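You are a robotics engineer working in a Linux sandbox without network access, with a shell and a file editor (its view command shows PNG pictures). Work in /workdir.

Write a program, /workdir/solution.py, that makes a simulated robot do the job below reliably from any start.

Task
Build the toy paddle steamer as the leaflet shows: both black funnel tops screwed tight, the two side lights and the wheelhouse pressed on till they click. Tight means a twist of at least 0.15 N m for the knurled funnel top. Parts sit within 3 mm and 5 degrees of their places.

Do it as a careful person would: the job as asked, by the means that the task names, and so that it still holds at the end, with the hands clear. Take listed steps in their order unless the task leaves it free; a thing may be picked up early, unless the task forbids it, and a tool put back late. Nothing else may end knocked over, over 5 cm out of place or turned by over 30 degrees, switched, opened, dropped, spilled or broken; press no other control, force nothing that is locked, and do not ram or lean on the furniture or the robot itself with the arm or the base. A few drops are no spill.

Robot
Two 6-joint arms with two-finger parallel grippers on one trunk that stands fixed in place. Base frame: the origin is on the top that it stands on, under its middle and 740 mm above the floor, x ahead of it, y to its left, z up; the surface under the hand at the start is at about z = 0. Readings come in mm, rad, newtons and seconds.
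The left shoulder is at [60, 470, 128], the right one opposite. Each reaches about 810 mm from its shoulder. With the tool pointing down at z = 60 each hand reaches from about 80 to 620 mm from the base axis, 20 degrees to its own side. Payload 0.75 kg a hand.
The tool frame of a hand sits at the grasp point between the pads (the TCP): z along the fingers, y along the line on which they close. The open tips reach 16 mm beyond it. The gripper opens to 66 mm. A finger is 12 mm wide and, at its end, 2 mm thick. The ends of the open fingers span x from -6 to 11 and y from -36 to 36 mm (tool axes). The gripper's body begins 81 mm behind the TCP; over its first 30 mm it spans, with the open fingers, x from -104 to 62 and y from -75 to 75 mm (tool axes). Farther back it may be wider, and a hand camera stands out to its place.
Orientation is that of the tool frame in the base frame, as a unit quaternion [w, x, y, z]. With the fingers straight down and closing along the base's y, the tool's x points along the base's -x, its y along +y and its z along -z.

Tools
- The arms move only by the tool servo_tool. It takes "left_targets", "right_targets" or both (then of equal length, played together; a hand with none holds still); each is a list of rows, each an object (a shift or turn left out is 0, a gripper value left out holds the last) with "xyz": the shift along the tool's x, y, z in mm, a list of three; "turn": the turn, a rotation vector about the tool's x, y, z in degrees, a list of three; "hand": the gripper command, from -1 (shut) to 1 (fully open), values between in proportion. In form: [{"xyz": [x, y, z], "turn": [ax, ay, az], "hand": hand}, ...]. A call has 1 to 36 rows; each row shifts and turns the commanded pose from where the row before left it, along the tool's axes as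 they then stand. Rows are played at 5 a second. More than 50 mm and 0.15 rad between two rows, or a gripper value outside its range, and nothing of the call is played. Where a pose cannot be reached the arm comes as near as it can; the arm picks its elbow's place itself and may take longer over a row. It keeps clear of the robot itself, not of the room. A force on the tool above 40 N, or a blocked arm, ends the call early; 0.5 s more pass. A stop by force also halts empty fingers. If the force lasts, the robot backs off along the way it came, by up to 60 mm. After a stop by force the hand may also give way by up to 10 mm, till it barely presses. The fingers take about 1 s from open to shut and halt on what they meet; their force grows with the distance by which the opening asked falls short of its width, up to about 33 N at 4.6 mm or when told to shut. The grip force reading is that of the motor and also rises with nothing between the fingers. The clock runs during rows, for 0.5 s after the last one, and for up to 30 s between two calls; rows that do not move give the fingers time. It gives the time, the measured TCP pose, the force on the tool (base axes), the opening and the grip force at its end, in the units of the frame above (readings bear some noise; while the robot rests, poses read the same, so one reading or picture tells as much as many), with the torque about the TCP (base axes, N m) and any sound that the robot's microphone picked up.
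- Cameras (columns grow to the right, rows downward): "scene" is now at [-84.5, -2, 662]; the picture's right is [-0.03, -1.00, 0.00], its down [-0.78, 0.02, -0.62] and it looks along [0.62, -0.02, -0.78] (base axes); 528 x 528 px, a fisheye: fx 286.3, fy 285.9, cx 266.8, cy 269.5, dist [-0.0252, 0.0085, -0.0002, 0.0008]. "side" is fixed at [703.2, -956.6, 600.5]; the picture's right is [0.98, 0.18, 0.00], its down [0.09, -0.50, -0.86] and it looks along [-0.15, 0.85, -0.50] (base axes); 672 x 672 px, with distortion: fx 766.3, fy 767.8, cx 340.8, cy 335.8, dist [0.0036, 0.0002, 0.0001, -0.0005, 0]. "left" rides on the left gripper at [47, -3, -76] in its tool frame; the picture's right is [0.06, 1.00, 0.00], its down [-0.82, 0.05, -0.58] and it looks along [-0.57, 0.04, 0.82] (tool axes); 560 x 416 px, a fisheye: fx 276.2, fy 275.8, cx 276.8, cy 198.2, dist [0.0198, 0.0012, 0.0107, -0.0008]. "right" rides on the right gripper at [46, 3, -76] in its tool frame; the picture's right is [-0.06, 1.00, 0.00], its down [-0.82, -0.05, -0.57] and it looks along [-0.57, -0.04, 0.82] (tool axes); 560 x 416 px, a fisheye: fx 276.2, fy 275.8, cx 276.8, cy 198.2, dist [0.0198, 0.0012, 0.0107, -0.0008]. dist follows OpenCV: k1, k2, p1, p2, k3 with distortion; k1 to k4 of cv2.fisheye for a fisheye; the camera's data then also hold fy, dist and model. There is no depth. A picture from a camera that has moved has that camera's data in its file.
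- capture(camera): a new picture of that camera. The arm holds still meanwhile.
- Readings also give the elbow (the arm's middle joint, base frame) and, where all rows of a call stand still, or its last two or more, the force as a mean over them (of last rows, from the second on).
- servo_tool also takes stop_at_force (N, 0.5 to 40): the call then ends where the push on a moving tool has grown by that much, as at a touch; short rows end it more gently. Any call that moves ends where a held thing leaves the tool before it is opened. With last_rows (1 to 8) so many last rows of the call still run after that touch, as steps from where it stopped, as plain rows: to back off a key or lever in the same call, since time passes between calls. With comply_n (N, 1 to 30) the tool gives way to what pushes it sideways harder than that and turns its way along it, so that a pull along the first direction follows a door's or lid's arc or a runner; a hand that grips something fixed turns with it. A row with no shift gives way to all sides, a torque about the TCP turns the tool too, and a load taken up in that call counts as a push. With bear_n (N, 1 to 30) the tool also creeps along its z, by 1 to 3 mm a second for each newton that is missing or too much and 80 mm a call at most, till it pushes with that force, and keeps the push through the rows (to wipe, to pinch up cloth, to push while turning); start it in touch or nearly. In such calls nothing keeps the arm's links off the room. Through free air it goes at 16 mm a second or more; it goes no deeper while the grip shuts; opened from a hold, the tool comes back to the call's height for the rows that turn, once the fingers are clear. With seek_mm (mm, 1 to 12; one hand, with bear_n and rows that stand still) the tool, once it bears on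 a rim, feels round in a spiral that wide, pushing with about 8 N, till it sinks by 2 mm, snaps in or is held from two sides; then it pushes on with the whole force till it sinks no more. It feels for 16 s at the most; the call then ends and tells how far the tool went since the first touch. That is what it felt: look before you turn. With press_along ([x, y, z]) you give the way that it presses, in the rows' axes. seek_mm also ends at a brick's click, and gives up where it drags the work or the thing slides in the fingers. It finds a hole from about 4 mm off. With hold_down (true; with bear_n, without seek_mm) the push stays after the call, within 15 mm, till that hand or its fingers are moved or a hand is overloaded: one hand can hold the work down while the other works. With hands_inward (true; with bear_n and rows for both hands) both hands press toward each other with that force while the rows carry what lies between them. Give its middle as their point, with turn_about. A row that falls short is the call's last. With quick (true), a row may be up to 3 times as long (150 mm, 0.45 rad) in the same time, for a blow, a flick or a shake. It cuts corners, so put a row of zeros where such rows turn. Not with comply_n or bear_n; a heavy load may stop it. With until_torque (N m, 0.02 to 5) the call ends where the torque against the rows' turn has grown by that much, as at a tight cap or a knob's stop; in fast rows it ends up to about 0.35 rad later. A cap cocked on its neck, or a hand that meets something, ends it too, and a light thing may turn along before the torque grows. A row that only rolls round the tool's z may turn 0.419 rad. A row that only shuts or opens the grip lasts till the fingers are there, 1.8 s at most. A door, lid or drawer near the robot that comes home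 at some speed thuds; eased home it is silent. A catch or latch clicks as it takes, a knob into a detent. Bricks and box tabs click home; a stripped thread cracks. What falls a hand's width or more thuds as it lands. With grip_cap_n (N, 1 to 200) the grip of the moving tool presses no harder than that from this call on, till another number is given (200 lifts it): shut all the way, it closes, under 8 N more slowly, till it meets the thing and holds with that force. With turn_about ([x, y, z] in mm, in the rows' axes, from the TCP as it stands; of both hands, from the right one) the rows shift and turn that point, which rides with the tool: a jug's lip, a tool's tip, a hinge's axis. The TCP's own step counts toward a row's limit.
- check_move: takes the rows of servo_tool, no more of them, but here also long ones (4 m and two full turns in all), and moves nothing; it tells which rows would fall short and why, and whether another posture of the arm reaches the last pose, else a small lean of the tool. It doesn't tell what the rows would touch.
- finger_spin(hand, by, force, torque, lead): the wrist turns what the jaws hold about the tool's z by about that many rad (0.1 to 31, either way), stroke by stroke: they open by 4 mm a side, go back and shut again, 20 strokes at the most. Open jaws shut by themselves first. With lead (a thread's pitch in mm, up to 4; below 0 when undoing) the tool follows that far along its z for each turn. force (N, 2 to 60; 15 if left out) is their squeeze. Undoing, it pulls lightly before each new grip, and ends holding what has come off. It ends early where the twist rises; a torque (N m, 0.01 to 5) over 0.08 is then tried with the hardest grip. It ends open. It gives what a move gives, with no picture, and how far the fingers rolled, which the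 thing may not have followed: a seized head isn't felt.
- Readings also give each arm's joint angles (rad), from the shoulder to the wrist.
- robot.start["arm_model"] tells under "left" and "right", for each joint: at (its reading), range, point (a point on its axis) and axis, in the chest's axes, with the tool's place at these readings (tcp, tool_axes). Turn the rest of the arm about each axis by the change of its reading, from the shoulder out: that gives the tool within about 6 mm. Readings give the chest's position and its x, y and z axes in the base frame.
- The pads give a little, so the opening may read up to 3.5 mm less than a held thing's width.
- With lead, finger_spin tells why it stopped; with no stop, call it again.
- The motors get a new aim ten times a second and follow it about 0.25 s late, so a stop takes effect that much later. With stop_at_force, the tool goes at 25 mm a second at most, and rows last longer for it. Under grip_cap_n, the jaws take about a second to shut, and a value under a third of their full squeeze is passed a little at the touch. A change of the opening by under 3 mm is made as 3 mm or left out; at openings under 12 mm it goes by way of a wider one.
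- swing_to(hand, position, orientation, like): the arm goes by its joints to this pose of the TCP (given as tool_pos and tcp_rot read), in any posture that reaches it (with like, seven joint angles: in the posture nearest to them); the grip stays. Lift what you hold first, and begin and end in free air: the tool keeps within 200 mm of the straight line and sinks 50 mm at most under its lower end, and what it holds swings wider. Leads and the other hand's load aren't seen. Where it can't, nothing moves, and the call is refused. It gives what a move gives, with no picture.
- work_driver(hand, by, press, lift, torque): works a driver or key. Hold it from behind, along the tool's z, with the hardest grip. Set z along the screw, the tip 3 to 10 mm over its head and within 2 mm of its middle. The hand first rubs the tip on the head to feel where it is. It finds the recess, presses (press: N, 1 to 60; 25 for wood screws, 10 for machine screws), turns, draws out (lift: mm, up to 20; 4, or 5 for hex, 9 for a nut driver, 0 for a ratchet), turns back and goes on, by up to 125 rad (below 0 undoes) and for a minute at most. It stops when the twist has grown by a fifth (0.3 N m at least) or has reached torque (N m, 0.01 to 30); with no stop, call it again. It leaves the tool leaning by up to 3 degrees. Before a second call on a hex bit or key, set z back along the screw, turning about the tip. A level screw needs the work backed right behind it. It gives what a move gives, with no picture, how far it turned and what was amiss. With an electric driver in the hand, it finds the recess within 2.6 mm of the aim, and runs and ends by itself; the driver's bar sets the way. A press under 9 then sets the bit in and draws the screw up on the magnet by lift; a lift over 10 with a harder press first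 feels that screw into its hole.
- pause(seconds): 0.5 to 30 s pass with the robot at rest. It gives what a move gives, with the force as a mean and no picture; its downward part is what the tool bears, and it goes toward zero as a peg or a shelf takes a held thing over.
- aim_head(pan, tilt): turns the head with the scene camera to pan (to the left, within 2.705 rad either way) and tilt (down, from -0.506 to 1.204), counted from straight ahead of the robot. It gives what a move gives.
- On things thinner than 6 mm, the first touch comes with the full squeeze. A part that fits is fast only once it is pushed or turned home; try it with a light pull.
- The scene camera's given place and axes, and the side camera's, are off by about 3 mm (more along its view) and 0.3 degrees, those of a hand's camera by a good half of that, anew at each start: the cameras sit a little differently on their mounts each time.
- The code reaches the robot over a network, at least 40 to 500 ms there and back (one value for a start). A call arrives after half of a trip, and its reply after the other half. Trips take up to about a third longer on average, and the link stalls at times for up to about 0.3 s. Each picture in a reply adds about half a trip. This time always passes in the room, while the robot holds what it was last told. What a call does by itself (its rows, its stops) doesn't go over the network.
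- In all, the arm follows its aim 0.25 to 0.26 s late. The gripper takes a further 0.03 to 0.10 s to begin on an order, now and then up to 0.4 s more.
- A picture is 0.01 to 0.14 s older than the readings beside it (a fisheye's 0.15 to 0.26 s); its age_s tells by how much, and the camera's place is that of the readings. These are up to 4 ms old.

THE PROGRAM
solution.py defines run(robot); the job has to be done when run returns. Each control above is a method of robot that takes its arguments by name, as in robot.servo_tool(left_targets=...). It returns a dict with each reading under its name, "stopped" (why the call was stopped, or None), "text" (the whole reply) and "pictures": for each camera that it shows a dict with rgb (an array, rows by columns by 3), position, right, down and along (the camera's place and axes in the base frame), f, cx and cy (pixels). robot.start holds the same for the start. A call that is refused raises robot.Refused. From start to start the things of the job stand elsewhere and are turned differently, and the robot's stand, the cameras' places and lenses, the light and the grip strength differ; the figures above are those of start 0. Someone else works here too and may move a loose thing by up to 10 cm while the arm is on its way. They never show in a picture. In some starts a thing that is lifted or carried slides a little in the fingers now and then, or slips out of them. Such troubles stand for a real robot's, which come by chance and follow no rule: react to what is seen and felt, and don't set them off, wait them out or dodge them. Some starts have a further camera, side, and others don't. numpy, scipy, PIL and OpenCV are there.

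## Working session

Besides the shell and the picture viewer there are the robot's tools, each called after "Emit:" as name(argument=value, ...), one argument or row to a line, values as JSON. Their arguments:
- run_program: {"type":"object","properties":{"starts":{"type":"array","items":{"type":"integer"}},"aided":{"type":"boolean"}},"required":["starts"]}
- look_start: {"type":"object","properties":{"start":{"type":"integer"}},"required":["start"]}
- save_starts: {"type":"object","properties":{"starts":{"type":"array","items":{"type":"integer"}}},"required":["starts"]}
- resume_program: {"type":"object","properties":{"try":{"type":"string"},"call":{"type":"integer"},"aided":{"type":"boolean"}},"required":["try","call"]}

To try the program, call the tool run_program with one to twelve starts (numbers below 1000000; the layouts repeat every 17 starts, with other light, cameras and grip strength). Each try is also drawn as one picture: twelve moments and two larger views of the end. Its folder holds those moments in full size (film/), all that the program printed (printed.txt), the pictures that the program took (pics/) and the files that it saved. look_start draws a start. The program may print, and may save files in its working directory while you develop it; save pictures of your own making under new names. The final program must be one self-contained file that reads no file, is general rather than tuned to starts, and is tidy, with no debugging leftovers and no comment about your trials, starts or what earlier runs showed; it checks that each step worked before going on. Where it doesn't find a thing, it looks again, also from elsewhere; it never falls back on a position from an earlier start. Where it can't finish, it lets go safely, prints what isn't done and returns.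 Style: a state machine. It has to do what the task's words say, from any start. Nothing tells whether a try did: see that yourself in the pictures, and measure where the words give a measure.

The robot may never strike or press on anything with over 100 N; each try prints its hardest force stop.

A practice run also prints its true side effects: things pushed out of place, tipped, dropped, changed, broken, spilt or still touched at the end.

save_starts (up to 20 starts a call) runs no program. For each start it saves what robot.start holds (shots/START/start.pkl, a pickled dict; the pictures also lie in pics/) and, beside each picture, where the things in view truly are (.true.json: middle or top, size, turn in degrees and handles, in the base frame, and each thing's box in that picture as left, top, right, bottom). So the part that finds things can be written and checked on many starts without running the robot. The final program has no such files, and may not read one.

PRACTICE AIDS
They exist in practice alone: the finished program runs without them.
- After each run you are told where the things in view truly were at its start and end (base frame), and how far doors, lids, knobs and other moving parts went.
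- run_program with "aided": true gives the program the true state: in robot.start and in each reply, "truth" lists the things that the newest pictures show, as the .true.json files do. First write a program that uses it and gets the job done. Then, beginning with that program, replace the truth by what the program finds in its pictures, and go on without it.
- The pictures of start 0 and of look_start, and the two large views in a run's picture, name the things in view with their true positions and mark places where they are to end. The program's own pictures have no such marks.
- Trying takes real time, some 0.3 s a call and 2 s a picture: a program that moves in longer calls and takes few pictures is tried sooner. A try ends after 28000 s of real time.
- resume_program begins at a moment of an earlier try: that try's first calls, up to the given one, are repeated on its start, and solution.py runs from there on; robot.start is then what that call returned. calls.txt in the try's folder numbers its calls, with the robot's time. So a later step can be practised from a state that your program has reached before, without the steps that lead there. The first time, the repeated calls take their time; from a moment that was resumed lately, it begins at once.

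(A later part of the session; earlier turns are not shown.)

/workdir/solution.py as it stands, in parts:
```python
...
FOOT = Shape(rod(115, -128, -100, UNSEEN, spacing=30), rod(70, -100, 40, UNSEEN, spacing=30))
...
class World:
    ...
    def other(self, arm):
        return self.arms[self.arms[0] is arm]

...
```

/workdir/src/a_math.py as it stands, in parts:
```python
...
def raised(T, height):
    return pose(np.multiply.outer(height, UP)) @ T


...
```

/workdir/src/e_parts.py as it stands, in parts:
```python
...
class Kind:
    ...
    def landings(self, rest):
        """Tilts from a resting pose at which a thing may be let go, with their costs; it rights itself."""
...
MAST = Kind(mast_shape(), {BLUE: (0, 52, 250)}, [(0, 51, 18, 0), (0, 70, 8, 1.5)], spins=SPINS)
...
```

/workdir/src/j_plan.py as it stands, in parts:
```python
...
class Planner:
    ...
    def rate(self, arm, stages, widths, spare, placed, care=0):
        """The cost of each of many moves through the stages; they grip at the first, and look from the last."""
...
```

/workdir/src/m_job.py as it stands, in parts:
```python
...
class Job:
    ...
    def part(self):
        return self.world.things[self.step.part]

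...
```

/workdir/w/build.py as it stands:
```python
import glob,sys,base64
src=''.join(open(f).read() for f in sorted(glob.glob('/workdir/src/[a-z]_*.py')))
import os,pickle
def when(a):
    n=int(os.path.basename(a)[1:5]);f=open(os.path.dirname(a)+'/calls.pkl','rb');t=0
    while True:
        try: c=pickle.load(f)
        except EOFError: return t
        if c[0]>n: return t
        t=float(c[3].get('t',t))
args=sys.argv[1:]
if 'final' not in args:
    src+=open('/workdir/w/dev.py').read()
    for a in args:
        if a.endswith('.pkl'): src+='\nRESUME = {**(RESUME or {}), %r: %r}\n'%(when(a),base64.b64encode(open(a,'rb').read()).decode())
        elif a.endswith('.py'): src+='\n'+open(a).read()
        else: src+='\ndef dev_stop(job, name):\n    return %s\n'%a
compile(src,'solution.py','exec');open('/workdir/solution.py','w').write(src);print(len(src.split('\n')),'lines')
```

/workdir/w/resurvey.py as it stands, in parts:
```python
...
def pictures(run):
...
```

```bash
cd /workdir/w; python - <<'E'
p='/workdir/src/a_math.py';s=open(p).read()
if not s.startswith('"""'):
    s='''"""Builds the toy paddle steamer, step by step as its leaflet shows.

The robot keeps a model of all things on the table, and corrects it, and its own sagging arms,
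by fitting the things' outlines to its pictures. A state machine (Job, at the end) surveys the
table, moves the hull to where the arms can work on it, and then takes, seats, fastens and
checks one part after the other. After a setback it looks again and tries anew.
"""

'''+s
    open(p,'w').write(s)
E
python build.py final; cd ..; python - <<'E'
import ast,re,collections
s=open('solution.py').read();t=ast.parse(s)
words=collections.Counter(re.findall(r'[A-Za-z_]\w*',s))
names=set()
for n in ast.walk(t):
    if isinstance(n,(ast.FunctionDef,ast.ClassDef)): names.add(n.name)
    if isinstance(n,ast.Name) and isinstance(n.ctx,ast.Store): names.add(n.id)
    if isinstance(n,ast.Attribute) and isinstance(n.ctx,ast.Store): names.add(n.attr)
    if isinstance(n,ast.alias): names.add(n.asname or n.name)
print('used once:',[n for n in names if words[n]<2])
loads={n.attr for n in ast.walk(t) if isinstance(n,ast.Attribute) and isinstance(n.ctx,ast.Load)}
print('attrs never read:',{n.attr for n in ast.walk(t) if isinstance(n,ast.Attribute) and isinstance(n.ctx,ast.Store)}-loads)
for f in ast.walk(t):
    if isinstance(f,ast.FunctionDef):
        used={n.id for n in ast.walk(f) if isinstance(n,ast.Name) and isinstance(n.ctx,ast.Load)}
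        un=[a.arg for a in f.args.args if a.arg not in used and a.arg!='self']+[n.id for n in ast.walk(f) if isinstance(n,ast.Name) and isinstance(n.ctx,ast.Store) and n.id not in used and n.id!='_']
        if un: print(f.name,un)
print('longest line',max(map(len,s.split('\n'))),sum(len(l)>125 for l in s.split('\n')))
E
grep -n -i "print(\|open(\|truth\|debug\|trial\|todo:\|layout\|pickle\|imwrite\|dlog" solution.py; grep -n "^# [A-Z]" solution.py
```

```text
2797 lines
used once: ['__len__', 'aligned', 'wrap']
attrs never read: {'corners', 'sure'}
longest line 146 11
1845:def footprint():
1853:FOOTPRINT = footprint()
2790:        if self.todo:
2791:            print("Not done:", ", ".join(step.part for step in self.todo))
21:# Rigid motions (mm and rad; a pose is a 4 x 4 matrix, a twist is shift + turn)
130:# Colours and pictures
136:# For each paint: hue and its leeway (degrees), saturation range, brightness range.
273:# Solids: what a ray meets, which edges a camera can see, how near a point is
481:# Edges: where a model says they are, and where the picture has them
568:# The toy's parts (x toward the bow, z up), how they rest and how to hold them
758:# Belief: one Kalman filter over the arms' errors, the cameras and all things
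864:# The arms: kinematics, bulk, and what is known of their errors
911:# A finger's sections: (z, least x, most x, inner y, outer y), with y counted from the opening.
1037:# Seeing: fitting the things' shapes to a picture
1380:# Rummaging: finding a dropped part that leans or lies anyhow, from several views
1457:# The world as the robot knows it
1555:# Planning: postures, paths, grips and places to set things down
1831:# Where the hull should lie for the arms to work on it, and how to move it there
1838:# The hull is carried just off the table, or at a higher cost over the trays; with each
2015:# Moving an arm whose joints sag and stick
2204:# The job: a state machine whose states are methods, each returning the next
```

```bash
cd /workdir/src; grep -n "corners\|\.sure\|sure\b\|__len__\|aligned\|wrap" *.py ../w/dev.py | cut -c1-190; awk 'length>120{print FILENAME":"FNR": "$0}' *.py | cut -c1-200
```

```text
a_math.py:36:def wrap(angle):
a_math.py:112:def aligned(T, axis, direction):
c_shape.py:31:    def __init__(self, corners, paint, spots=(), spacing=4.0, margin=0.0):
c_shape.py:32:        self.corners = corners = np.array(corners, float)
c_shape.py:34:        skin = ConvexHull(corners)
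c_shape.py:37:        self.centre = (corners.min(0) + corners.max(0)) / 2
c_shape.py:38:        self.radius = np.linalg.norm(corners - self.centre, axis=1).max() + 2 * margin
c_shape.py:44:                    start, end = corners[np.delete(skin.simplices[facet], k)]
c_shape.py:48:            rows.append(edge_rows(*circle(x, y, corners[:, 2].max(), radius)[:2], UP, UP, True))
d_edges.py:41:    def __len__(self):
d_edges.py:69:    def measure(self, reach):
d_edges.py:70:        """Offsets of the picture's edges along the normals, how sure each is, and whether it is lit."""
d_edges.py:82:        sure = peak * middle ** 2 / (middle ** 2 + 0.06 ** 2) * self.agreement(line[2:-2], 2.0, 3.5)
d_edges.py:83:        best = (sure * np.exp(-0.5 * (steps[2:-2, None] / reach) ** 2)).argmax(0)
d_edges.py:85:        sure = sure[best, column]
d_edges.py:86:        lit = np.maximum(np.clip(strip.max((0, 2)) / 0.12 - 0.6, 0, 1), sure)
d_edges.py:87:        return np.where(sure > 0.15, offsets[best, column], 0), np.where(sure > 0.15, sure, 0), lit
g_arm.py:61:    corners = [[(x, side * (y + opening / 2), row[0]) for x in row[1:3] for y in row[3:]] for row in FINGER]
g_arm.py:62:    return [Block(corners[0] + corners[1], tip_paint, margin=margin, spacing=1),
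g_arm.py:63:            Block(corners[1] + corners[2], UNSEEN, margin=margin, spacing=20),
g_arm.py:64:            Block(corners[2] + corners[3] + corners[4], UNSEEN, margin=2 * margin, spacing=20)]
h_see.py:77:            offsets, sure, lit = outline.measure(reach)
h_see.py:82:                weighted = slopes.T * sure / (1 + (misfit / (0.45 * reach)) ** 2) ** 2 / max(0.7, reach / 5) ** 2
h_see.py:87:        self.misfit, self.sure = wanted - slopes @ state, sure
h_see.py:89:        self.score = (sure * np.exp(-0.5 * self.misfit ** 2)).sum() / max(self.count, 1)
j_plan.py:41:def densely(corners, spacing=7.0):
j_plan.py:42:    """Postures along straight lines between the corners, about so many mm apart."""
j_plan.py:44:            for a, b in zip(corners, corners[1:])]
j_plan.py:45:    return np.vstack([corners[0]] + legs)
k_harbour.py:153:        course[:, 2] = np.unwrap(course[:, 2])
../w/dev.py:58:        for p, dd, ww in zip(f.outline.pixels, f.misfit, f.sure):
../w/dev.py:65:def wrap_method(cls, name, after, before=None):
../w/dev.py:82:wrap_method(Job, "look", after_look, before_look)
../w/dev.py:85:wrap_method(Drive, "slide", lambda d, o, p, T, *a, **k: dlog("    slide", d.arm.name[0], "by", -p, "off", off(d, T), "ang %.0f" % (1000 * norm(difference(T, d.arm.tool.pose())
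../w/dev.py:86:wrap_method(Drive, "travel", lambda d, o, p, path, *a, **k: dlog("    travel", d.arm.name[0], len(path), "at", d.arm.tool.pose()[:3, 3].round(), "q", (d.arm.q * 100).round().a
../w/dev.py:87:wrap_method(Drive, "push", lambda d, o, p, pt, f, *a, **k: dlog("    push", f, "moved", d.arm.tool.pose()[:3, 3] - p, "F", DEV["F"][d.arm.name]), lambda d, *a, **k: d.arm.tool
../w/dev.py:88:wrap_method(Drive, "fix_aim", lambda d, o, p: dlog("    fix_aim"))
../w/dev.py:89:wrap_method(Planner, "peek", lambda s, T, p, arm, over: dlog("  peek", difference(T, over) * (1, 1, 1, 57, 57, 57)))
../w/dev.py:90:wrap_method(Drive, "roll", lambda d, o, p, a: dlog("    roll %.2f -> %.2f q6 %.2f w %.1f" % (a, o, d.arm.q[5], d.arm.width), "base %.2f" % np.median(d.drags or 0), DEV["F"][d.
../w/dev.py:91:wrap_method(Drive, "fingers", lambda d, o, p, w, *a: dlog("    fingers", round(float(w), 1), "->", d.arm.width))
../w/dev.py:96:wrap_method(Planner, "carry", lambda s, c, p, step: dlog("  plan", say_carry(c), "%.1fs" % (time.process_time() - p)), lambda *a: time.process_time())
../w/dev.py:100:wrap_method(Harbour, "course", lambda s, c, p, steps, arm, h: c[0] < s.costs(s.now[None], steps)[0] and dlog("  course", arm.name, h, ends(c[1]), "cost %.1f now %.1f" % (c[0]
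../w/dev.py:101:wrap_method(Harbour, "towing", lambda s, c, p, *a: dlog("  towing", say_carry(c[0]), ends(c[1])))
../w/dev.py:102:wrap_method(View, "reconsider", lambda s, c, p, th: c and dlog("  FLIPPED", th.name))
../w/dev.py:144:wrap_method(Drive, "settle", lambda d, o, p, T, tol, point=TIP, *a, **k: dlog("    settled", tol, "in", DEV["calls"] - p, "off", apply(d.arm.tool.pose(), point) - apply(T, po
../w/dev.py:145:wrap_method(Job, "lower", lambda j, o, p, rim, end: dlog("  lower from %.1f to %.1f" % (rim, end), o, "h %.1f" % j.height(), "xy", (j.part.pose() - j.world.seat(j.step))[:2, 
../w/dev.py:146:wrap_method(View, "hunt", lambda v, o, p, th: dlog("  hunt", th.name, v.saw(th), station(th.pose())))
../w/dev.py:150:wrap_method(World, "seated", say_seat)
../w/dev.py:151:wrap_method(Drive, "rub", lambda d, o, p, pt, a: dlog("    rub", a, "moved", apply(d.arm.tool.pose(), p) - pt, "F", DEV["F"][d.arm.name]), lambda d, pt, a: apply(inverse(d.ar
../w/dev.py:152:wrap_method(Job, "coax", lambda j, o, p: dlog("  coax from %.1f" % p, o, "h %.1f" % j.height(), "xy", (j.part.pose() - j.world.seat(j.step))[:2, 3]), lambda j: j.height())
../w/dev.py:153:wrap_method(Job, "check_hold", lambda j, o, p, d: dlog("  hold h %.1f -> %.1f" % (p[0], j.height()), "moved", difference(j.part.local, p[1]) * (1, 1, 1, 57, 57, 57)), lambda 
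../w/dev.py:160:wrap_method(Job, "bring", lambda j, o, p, *a, **k: dlog("  brought to", o[0][:3, 3].round(), o[0][:3, 2].round(1), "tilt %.0f" % np.degrees(norm(rotvec(o[1][:3, :3])))))
../w/dev.py:161:wrap_method(Job, "land", lambda j, o, p, b: dlog("  landed at berth", b, "of", len(j.course), "hold moved", difference(j.world.hull.local, p) * (1, 1, 1, 57, 57, 57), "off", 
b_colour.py:88:             wood, teal = (np.log(usual / (samples[match[paint] > 0.2] + 0.005)) for paint, usual in USUAL_COLOURS.items())
e_parts.py:116:                     (0, 41, ORANGE)), {ORANGE: (0, 41, 115), GREY: (0, 21, 950)}, [(0, 31, 28, 0)], rests=[UPRIGHT, LYING])
f_belief.py:98:     """How far a thing at rest may be from a guess; plates may lie across ribs and rims, and a dropped thing may lean."""
h_see.py:95:         return self.score > (0.27 if self.body[0][0] in HARD_TO_FIT else 0.36 - self.lenience) + 2.5 / max(self.count, 1)
h_see.py:210:         rivals = [self.try_pose(thing, T, 2 + 0.1 * kind.shape.radius) for patch in patches for T in self.guesses(kind, *patch)]
h_see.py:234:         return any(self.saw(thing) for thing in self.world.family(self.world.hull) if thing.kind.large and thing not in left_out)
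h_see.py:255:             known = np.isin(hits.paint, (paint, UNSEEN, HOLE, PALE, STEEL) + (GLOSSY_BLACK,) * (paint == BLACK)) | ~self.picture.inside(pixels, 0)
h_see.py:307:                     kinds = {thing.kind: thing for thing in sorted(wanted[::-1], key=lambda thing: -thing.trust * thing.found)
h_see.py:333:         apart = min((norm(apply(T, thing.kind.shape.centre) - apply(S, shape.centre)) for shape, S in others), default=99)
h_tumble.py:33:         self.worth = (picture.match[:, ::2, ::2] * (2 - expected) - 1) * lit * picture.inside(pixels) * (paint != UNSEEN)
i_world.py:62:         tray, boat = (1000 - np.minimum(Hits(below, np.r_[place[:2], 1000], rays).depth, 1000) for below in (trays, boat))
j_plan.py:52:     heights, leans = np.meshgrid(np.linspace(0, height, 1 + int(np.ceil(height / 15))), np.arange(0, 1, 0.02), indexing="ij")
j_plan.py:100:             cost += SHUNNING_COST * (unlike[..., 2, 2] < 0.04) * (unlike[..., 0, 1] < 0.2) * (unlike[..., :3, 3].max(-1) < 10)
j_plan.py:107:         stages = [tools, backed(tools, 20), backed(tools, thing.kind.hover), raised(tools, rise / 2), raised(tools, rise)]
j_plan.py:128:         costs = np.min([self.grip_costs(arm, thing, raised(seat, drop), SPARE_TO_LEAVE, step.slide + 12 - drop, step.care).min(0)
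j_plan.py:161:                                          for tilt, cost in thing.kind.landings(stop)], 0) for arm in arms] for stop in stops])
j_plan.py:162:             taking = np.array([[self.grip_costs(arm, thing, stop, SPARE_TO_TAKE, 25).min(0) for arm in arms] for stop in stops])
j_plan.py:171:         """An arm, a tool pose from which its shut fingertips sweep a thing to where it can be gripped, and the sweep."""
j_plan.py:188:                 sweep = [pose(far * way - 1.5 * UP) @ starts for far in np.r_[0:18:3, np.linspace(18, RUN_UP + length, 4)]]
j_plan.py:189:                 cost = self.rate(arm, [starts, raised(starts, 35)], 0, 0, self.world.placed()) + self.rate(arm, sweep, 0, 0, placed)
j_plan.py:200:         costs = costs + self.rate_visits(arm, thing, poses @ tilts @ inverse(thing.local), arm.width, SPARE_TO_LEAVE, rise, care)
j_plan.py:208:             swing, lean, far = grid(rad(np.arange(-60, 61, 20)), rad(np.arange(0, 56, 9)), distance * np.array([1, 1.3]))
j_plan.py:214:             cost += np.where(self.gaps(self.balls(arm, q, FULL_OPENING), BODY_RADII, placed, 25.0).min(1) > 20, 0, np.inf)
j_plan.py:249:         for up, down, detour in sorted(zip(*grid(ASCENTS, ASCENTS, range(len(DETOURS)))), key=lambda k: np.dot(k, (1, 1, 60))):
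k_harbour.py:27: EASEL_BACK = Shape(Block([(x, y, z) for x, z in ((0, 0), (188, 0), (44, 260)) for y in (-210, 210)], UNSEEN, spacing=30))
k_harbour.py:38:         placed = self.others + [(EASEL_BACK, world.things["easel"].pose())] + [(FOOT, arm.shoulder) for arm in world.arms]
l_drive.py:24:     return (np.multiply.outer(np.maximum(reach - 300, 0), [0, 0.0275, 0.013, 0, 0, 0]) + [5.7, 6, 4.5, 1.5, 1.5, 2.5]) / 1000
m_job.py:118:             visited = np.vstack([visited, choices[(np.linalg.norm(choices - likely, axis=1) + 90 * visits ** 2).argmin()]])
m_job.py:226:         return self.rake if seatable and part.parent is None and part.kind is not MAST and self.tries > 1 else self.choose
```

```bash
cd /workdir/w; cat > e3.py <<'E'
import re,ast,glob
S='/workdir/src/'
def sub(f,a,b):
    s=open(S+f).read();assert s.count(a)==1,(f,a,s.count(a));open(S+f,'w').write(s.replace(a,b))
def drop_def(f,name):
    s=open(S+f).read();s2=re.sub(r'def %s\(.*?\n\n\n'%name,'',s,1,flags=re.S);assert s2!=s;open(S+f,'w').write(s2)
drop_def('a_math.py','wrap');drop_def('a_math.py','aligned')
sub('c_shape.py','self.corners = corners = ','corners = ')
sub('h_see.py','self.misfit, self.sure = wanted - slopes @ state, sure','self.misfit = wanted - slopes @ state')
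sub('f_belief.py','"""How far a thing at rest may be from a guess; plates may lie across ribs and rims, and a dropped thing may lean."""','"""How far a thing at rest may be from a guess; plates may lie across ribs and rims, and dropped things lean."""')
tree=lambda:ast.dump(ast.parse(''.join(open(f).read() for f in sorted(glob.glob(S+'[a-z]_*.py')))))
before=tree()
def brk(f,mark,paren=None):
    """break the long line holding mark before it; paren: text after which to open a bracket"""
    L=open(S+f).read().split('\n');k=[i for i,l in enumerate(L) if mark in l and len(l)>120];assert len(k)==1,(f,mark,k);k=k[0];l=L[k]
    if paren: l=l.replace(paren,paren+'(',1)+')'
    p=l.index(mark);st=[]
    for j in range(max(0,k-3),k+1):
        line=l[:p] if j==k else L[j]
        for i,c in enumerate(line):
            if c in '([{': st.append(i)
            elif c in ')]}' and st: st.pop()
    L[k:k+1]=[l[:p].rstrip(),' '*(st[-1]+1)+l[p:]];open(S+f,'w').write('\n'.join(L))
brk('b_colour.py','for paint, usual')
sub('e_parts.py','(0, 41, ORANGE)), {ORANGE: (0, 41, 115)','(0, 41, ORANGE)),\n              {ORANGE: (0, 41, 115)')
brk('h_see.py','+ 2.5 / max','self.score > ')
brk('h_see.py','for patch in patches for T')
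brk('h_see.py','if thing.kind.large and thing not')
brk('h_see.py','| ~self.picture.inside','known = ')
brk('h_see.py','key=lambda thing: -thing.trust')
brk('h_see.py','default=99')
brk('h_tumble.py','* lit * picture','self.worth = ')
brk('i_world.py','for below in')
brk('j_plan.py','indexing="ij")')
brk('j_plan.py','* (unlike[..., :3, 3]','cost += ')
brk('j_plan.py','raised(tools, rise / 2)')
brk('j_plan.py','step.slide + 12 - drop')
brk('j_plan.py','for arm in arms] for stop in stops])' if 0 else 'for stop in stops])\x00') if 0 else None
sub('j_plan.py','for tilt, cost in thing.kind.landings(stop)], 0) for arm in arms] for stop in stops])','for tilt, cost in thing.kind.landings(stop)], 0)\n                                 for arm in arms] for stop in stops])')
sub('j_plan.py','SPARE_TO_TAKE, 25).min(0) for arm in arms] for stop in stops])','SPARE_TO_TAKE, 25).min(0)\n                                for arm in arms] for stop in stops])')
brk('j_plan.py','for far in np.r_')
brk('j_plan.py','+ self.rate(arm, sweep','cost = ')
brk('j_plan.py','SPARE_TO_LEAVE, rise, care)')
brk('j_plan.py','distance * np.array')
brk('j_plan.py','0, np.inf)')
brk('j_plan.py','key=lambda k: np.dot')
brk('k_harbour.py','UNSEEN, spacing=30')
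brk('k_harbour.py','+ [(FOOT','placed = ')
brk('l_drive.py','+ [5.7')
brk('m_job.py','choices[(np.linalg')
assert before==tree()
sub('m_job.py','''        return self.rake if seatable and part.parent is None and part.kind is not MAST and self.tries > 1 else self.choose''','''        loose = part.parent is None and part.kind is not MAST
        return self.rake if seatable and loose and self.tries > 1 else self.choose''')
sub('j_plan.py','"""An arm, a tool pose from which its shut fingertips sweep a thing to where it can be gripped, and the sweep."""','"""An arm, the pose from which its shut fingers sweep a thing to where it can be gripped, and the sweep."""')
E
python e3.py && sed -i 's/zip(f.outline.pixels, f.misfit, f.sure)/zip(f.outline.pixels, f.misfit, f.outline.measure(2)[1])/' dev.py; python build.py final; awk 'length>120{print FNR": "$0}' ../solution.py; diff -r ../old/src_040 ../src | grep '^>' | cut -c1-130 | head -70
```

```text
2814 lines
> """Builds the toy paddle steamer, step by step as its leaflet shows.
> 
> The robot keeps a model of all things on the table, and corrects it, and its own sagging arms,
> by fitting the things' outlines to its pictures. A state machine (Job, at the end) surveys the
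> table, moves the hull to where the arms can work on it, and then takes, seats, fastens and
> checks one part after the other. After a setback it looks again and tries anew.
> """
> 
>             wood, teal = (np.log(usual / (samples[match[paint] > 0.2] + 0.005))
>                           for paint, usual in USUAL_COLOURS.items())
>         corners = np.array(corners, float)
>                     (0, 41, ORANGE)),
>               {ORANGE: (0, 41, 115), GREY: (0, 21, 950)}, [(0, 31, 28, 0)], rests=[UPRIGHT, LYING])
>     """How far a thing at rest may be from a guess; plates may lie across ribs and rims, and dropped things lean."""
>         self.misfit = wanted - slopes @ state
>         return self.score > ((0.27 if self.body[0][0] in HARD_TO_FIT else 0.36 - self.lenience)
>                              + 2.5 / max(self.count, 1))
>         rivals = [self.try_pose(thing, T, 2 + 0.1 * kind.shape.radius)
>                   for patch in patches for T in self.guesses(kind, *patch)]
>         return any(self.saw(thing) for thing in self.world.family(self.world.hull)
>                    if thing.kind.large and thing not in left_out)
>             known = (np.isin(hits.paint, (paint, UNSEEN, HOLE, PALE, STEEL) + (GLOSSY_BLACK,) * (paint == BLACK))
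>                      | ~self.picture.inside(pixels, 0))
>                     kinds = {thing.kind: thing for thing in sorted(wanted[::-1],
>                                                                    key=lambda thing: -thing.trust * thing.found)
>         apart = min((norm(apply(T, thing.kind.shape.centre) - apply(S, shape.centre)) for shape, S in others),
>                     default=99)
>         self.worth = ((picture.match[:, ::2, ::2] * (2 - expected) - 1)
>                       * lit * picture.inside(pixels) * (paint != UNSEEN))
>         tray, boat = (1000 - np.minimum(Hits(below, np.r_[place[:2], 1000], rays).depth, 1000)
>                       for below in (trays, boat))
>     heights, leans = np.meshgrid(np.linspace(0, height, 1 + int(np.ceil(height / 15))), np.arange(0, 1, 0.02),
>                                  indexing="ij")
>             cost += (SHUNNING_COST * (unlike[..., 2, 2] < 0.04) * (unlike[..., 0, 1] < 0.2)
>                      * (unlike[..., :3, 3].max(-1) < 10))
>         stages = [tools, backed(tools, 20), backed(tools, thing.kind.hover),
>                   raised(tools, rise / 2), raised(tools, rise)]
>         costs = np.min([self.grip_costs(arm, thing, raised(seat, drop), SPARE_TO_LEAVE,
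>                                         step.slide + 12 - drop, step.care).min(0)
>                                          for tilt, cost in thing.kind.landings(stop)], 0)
>                                  for arm in arms] for stop in stops])
>             taking = np.array([[self.grip_costs(arm, thing, stop, SPARE_TO_TAKE, 25).min(0)
>                                 for arm in arms] for stop in stops])
>         """An arm, the pose from which its shut fingers sweep a thing to where it can be gripped, and the sweep."""
>                 sweep = [pose(far * way - 1.5 * UP) @ starts
>                          for far in np.r_[0:18:3, np.linspace(18, RUN_UP + length, 4)]]
>                 cost = (self.rate(arm, [starts, raised(starts, 35)], 0, 0, self.world.placed())
>                         + self.rate(arm, sweep, 0, 0, placed))
>         costs = costs + self.rate_visits(arm, thing, poses @ tilts @ inverse(thing.local), arm.width,
>                                          SPARE_TO_LEAVE, rise, care)
>             swing, lean, far = grid(rad(np.arange(-60, 61, 20)), rad(np.arange(0, 56, 9)),
>                                     distance * np.array([1, 1.3]))
>             cost += np.where(self.gaps(self.balls(arm, q, FULL_OPENING), BODY_RADII, placed, 25.0).min(1) > 20,
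>                              0, np.inf)
>         for up, down, detour in sorted(zip(*grid(ASCENTS, ASCENTS, range(len(DETOURS)))),
>                                        key=lambda k: np.dot(k, (1, 1, 60))):
> EASEL_BACK = Shape(Block([(x, y, z) for x, z in ((0, 0), (188, 0), (44, 260)) for y in (-210, 210)],
>                          UNSEEN, spacing=30))
>         placed = (self.others + [(EASEL_BACK, world.things["easel"].pose())]
>                   + [(FOOT, arm.shoulder) for arm in world.arms])
>     return (np.multiply.outer(np.maximum(reach - 300, 0), [0, 0.0275, 0.013, 0, 0, 0])
>             + [5.7, 6, 4.5, 1.5, 1.5, 2.5]) / 1000
>             visited = np.vstack([visited,
>                                  choices[(np.linalg.norm(choices - likely, axis=1) + 90 * visits ** 2).argmin()]])
>         loose = part.parent is None and part.kind is not MAST
>         return self.rake if seatable and loose and self.tries > 1 else self.choose/workdir/w/e3.py:6: DeprecationWarning: 'count' is passed as positional argument
  s=open(S+f).read();s2=re.sub(r'def %s\(.*?\n\n\n'%name,'',s,1,flags=re.S);assert s2!=s;open(S+f,'w').write(s2)
```

```bash
cd /workdir; cp solution.py old/final_041.py; cp -r src old/src_041; python -c "import solution; print(solution.run)"; rm -rf __pycache__; md5sum solution.py
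```

```text
<function run at 0x7fb70e678900>
f44715673f141555e67202152e70e744  solution.py
```

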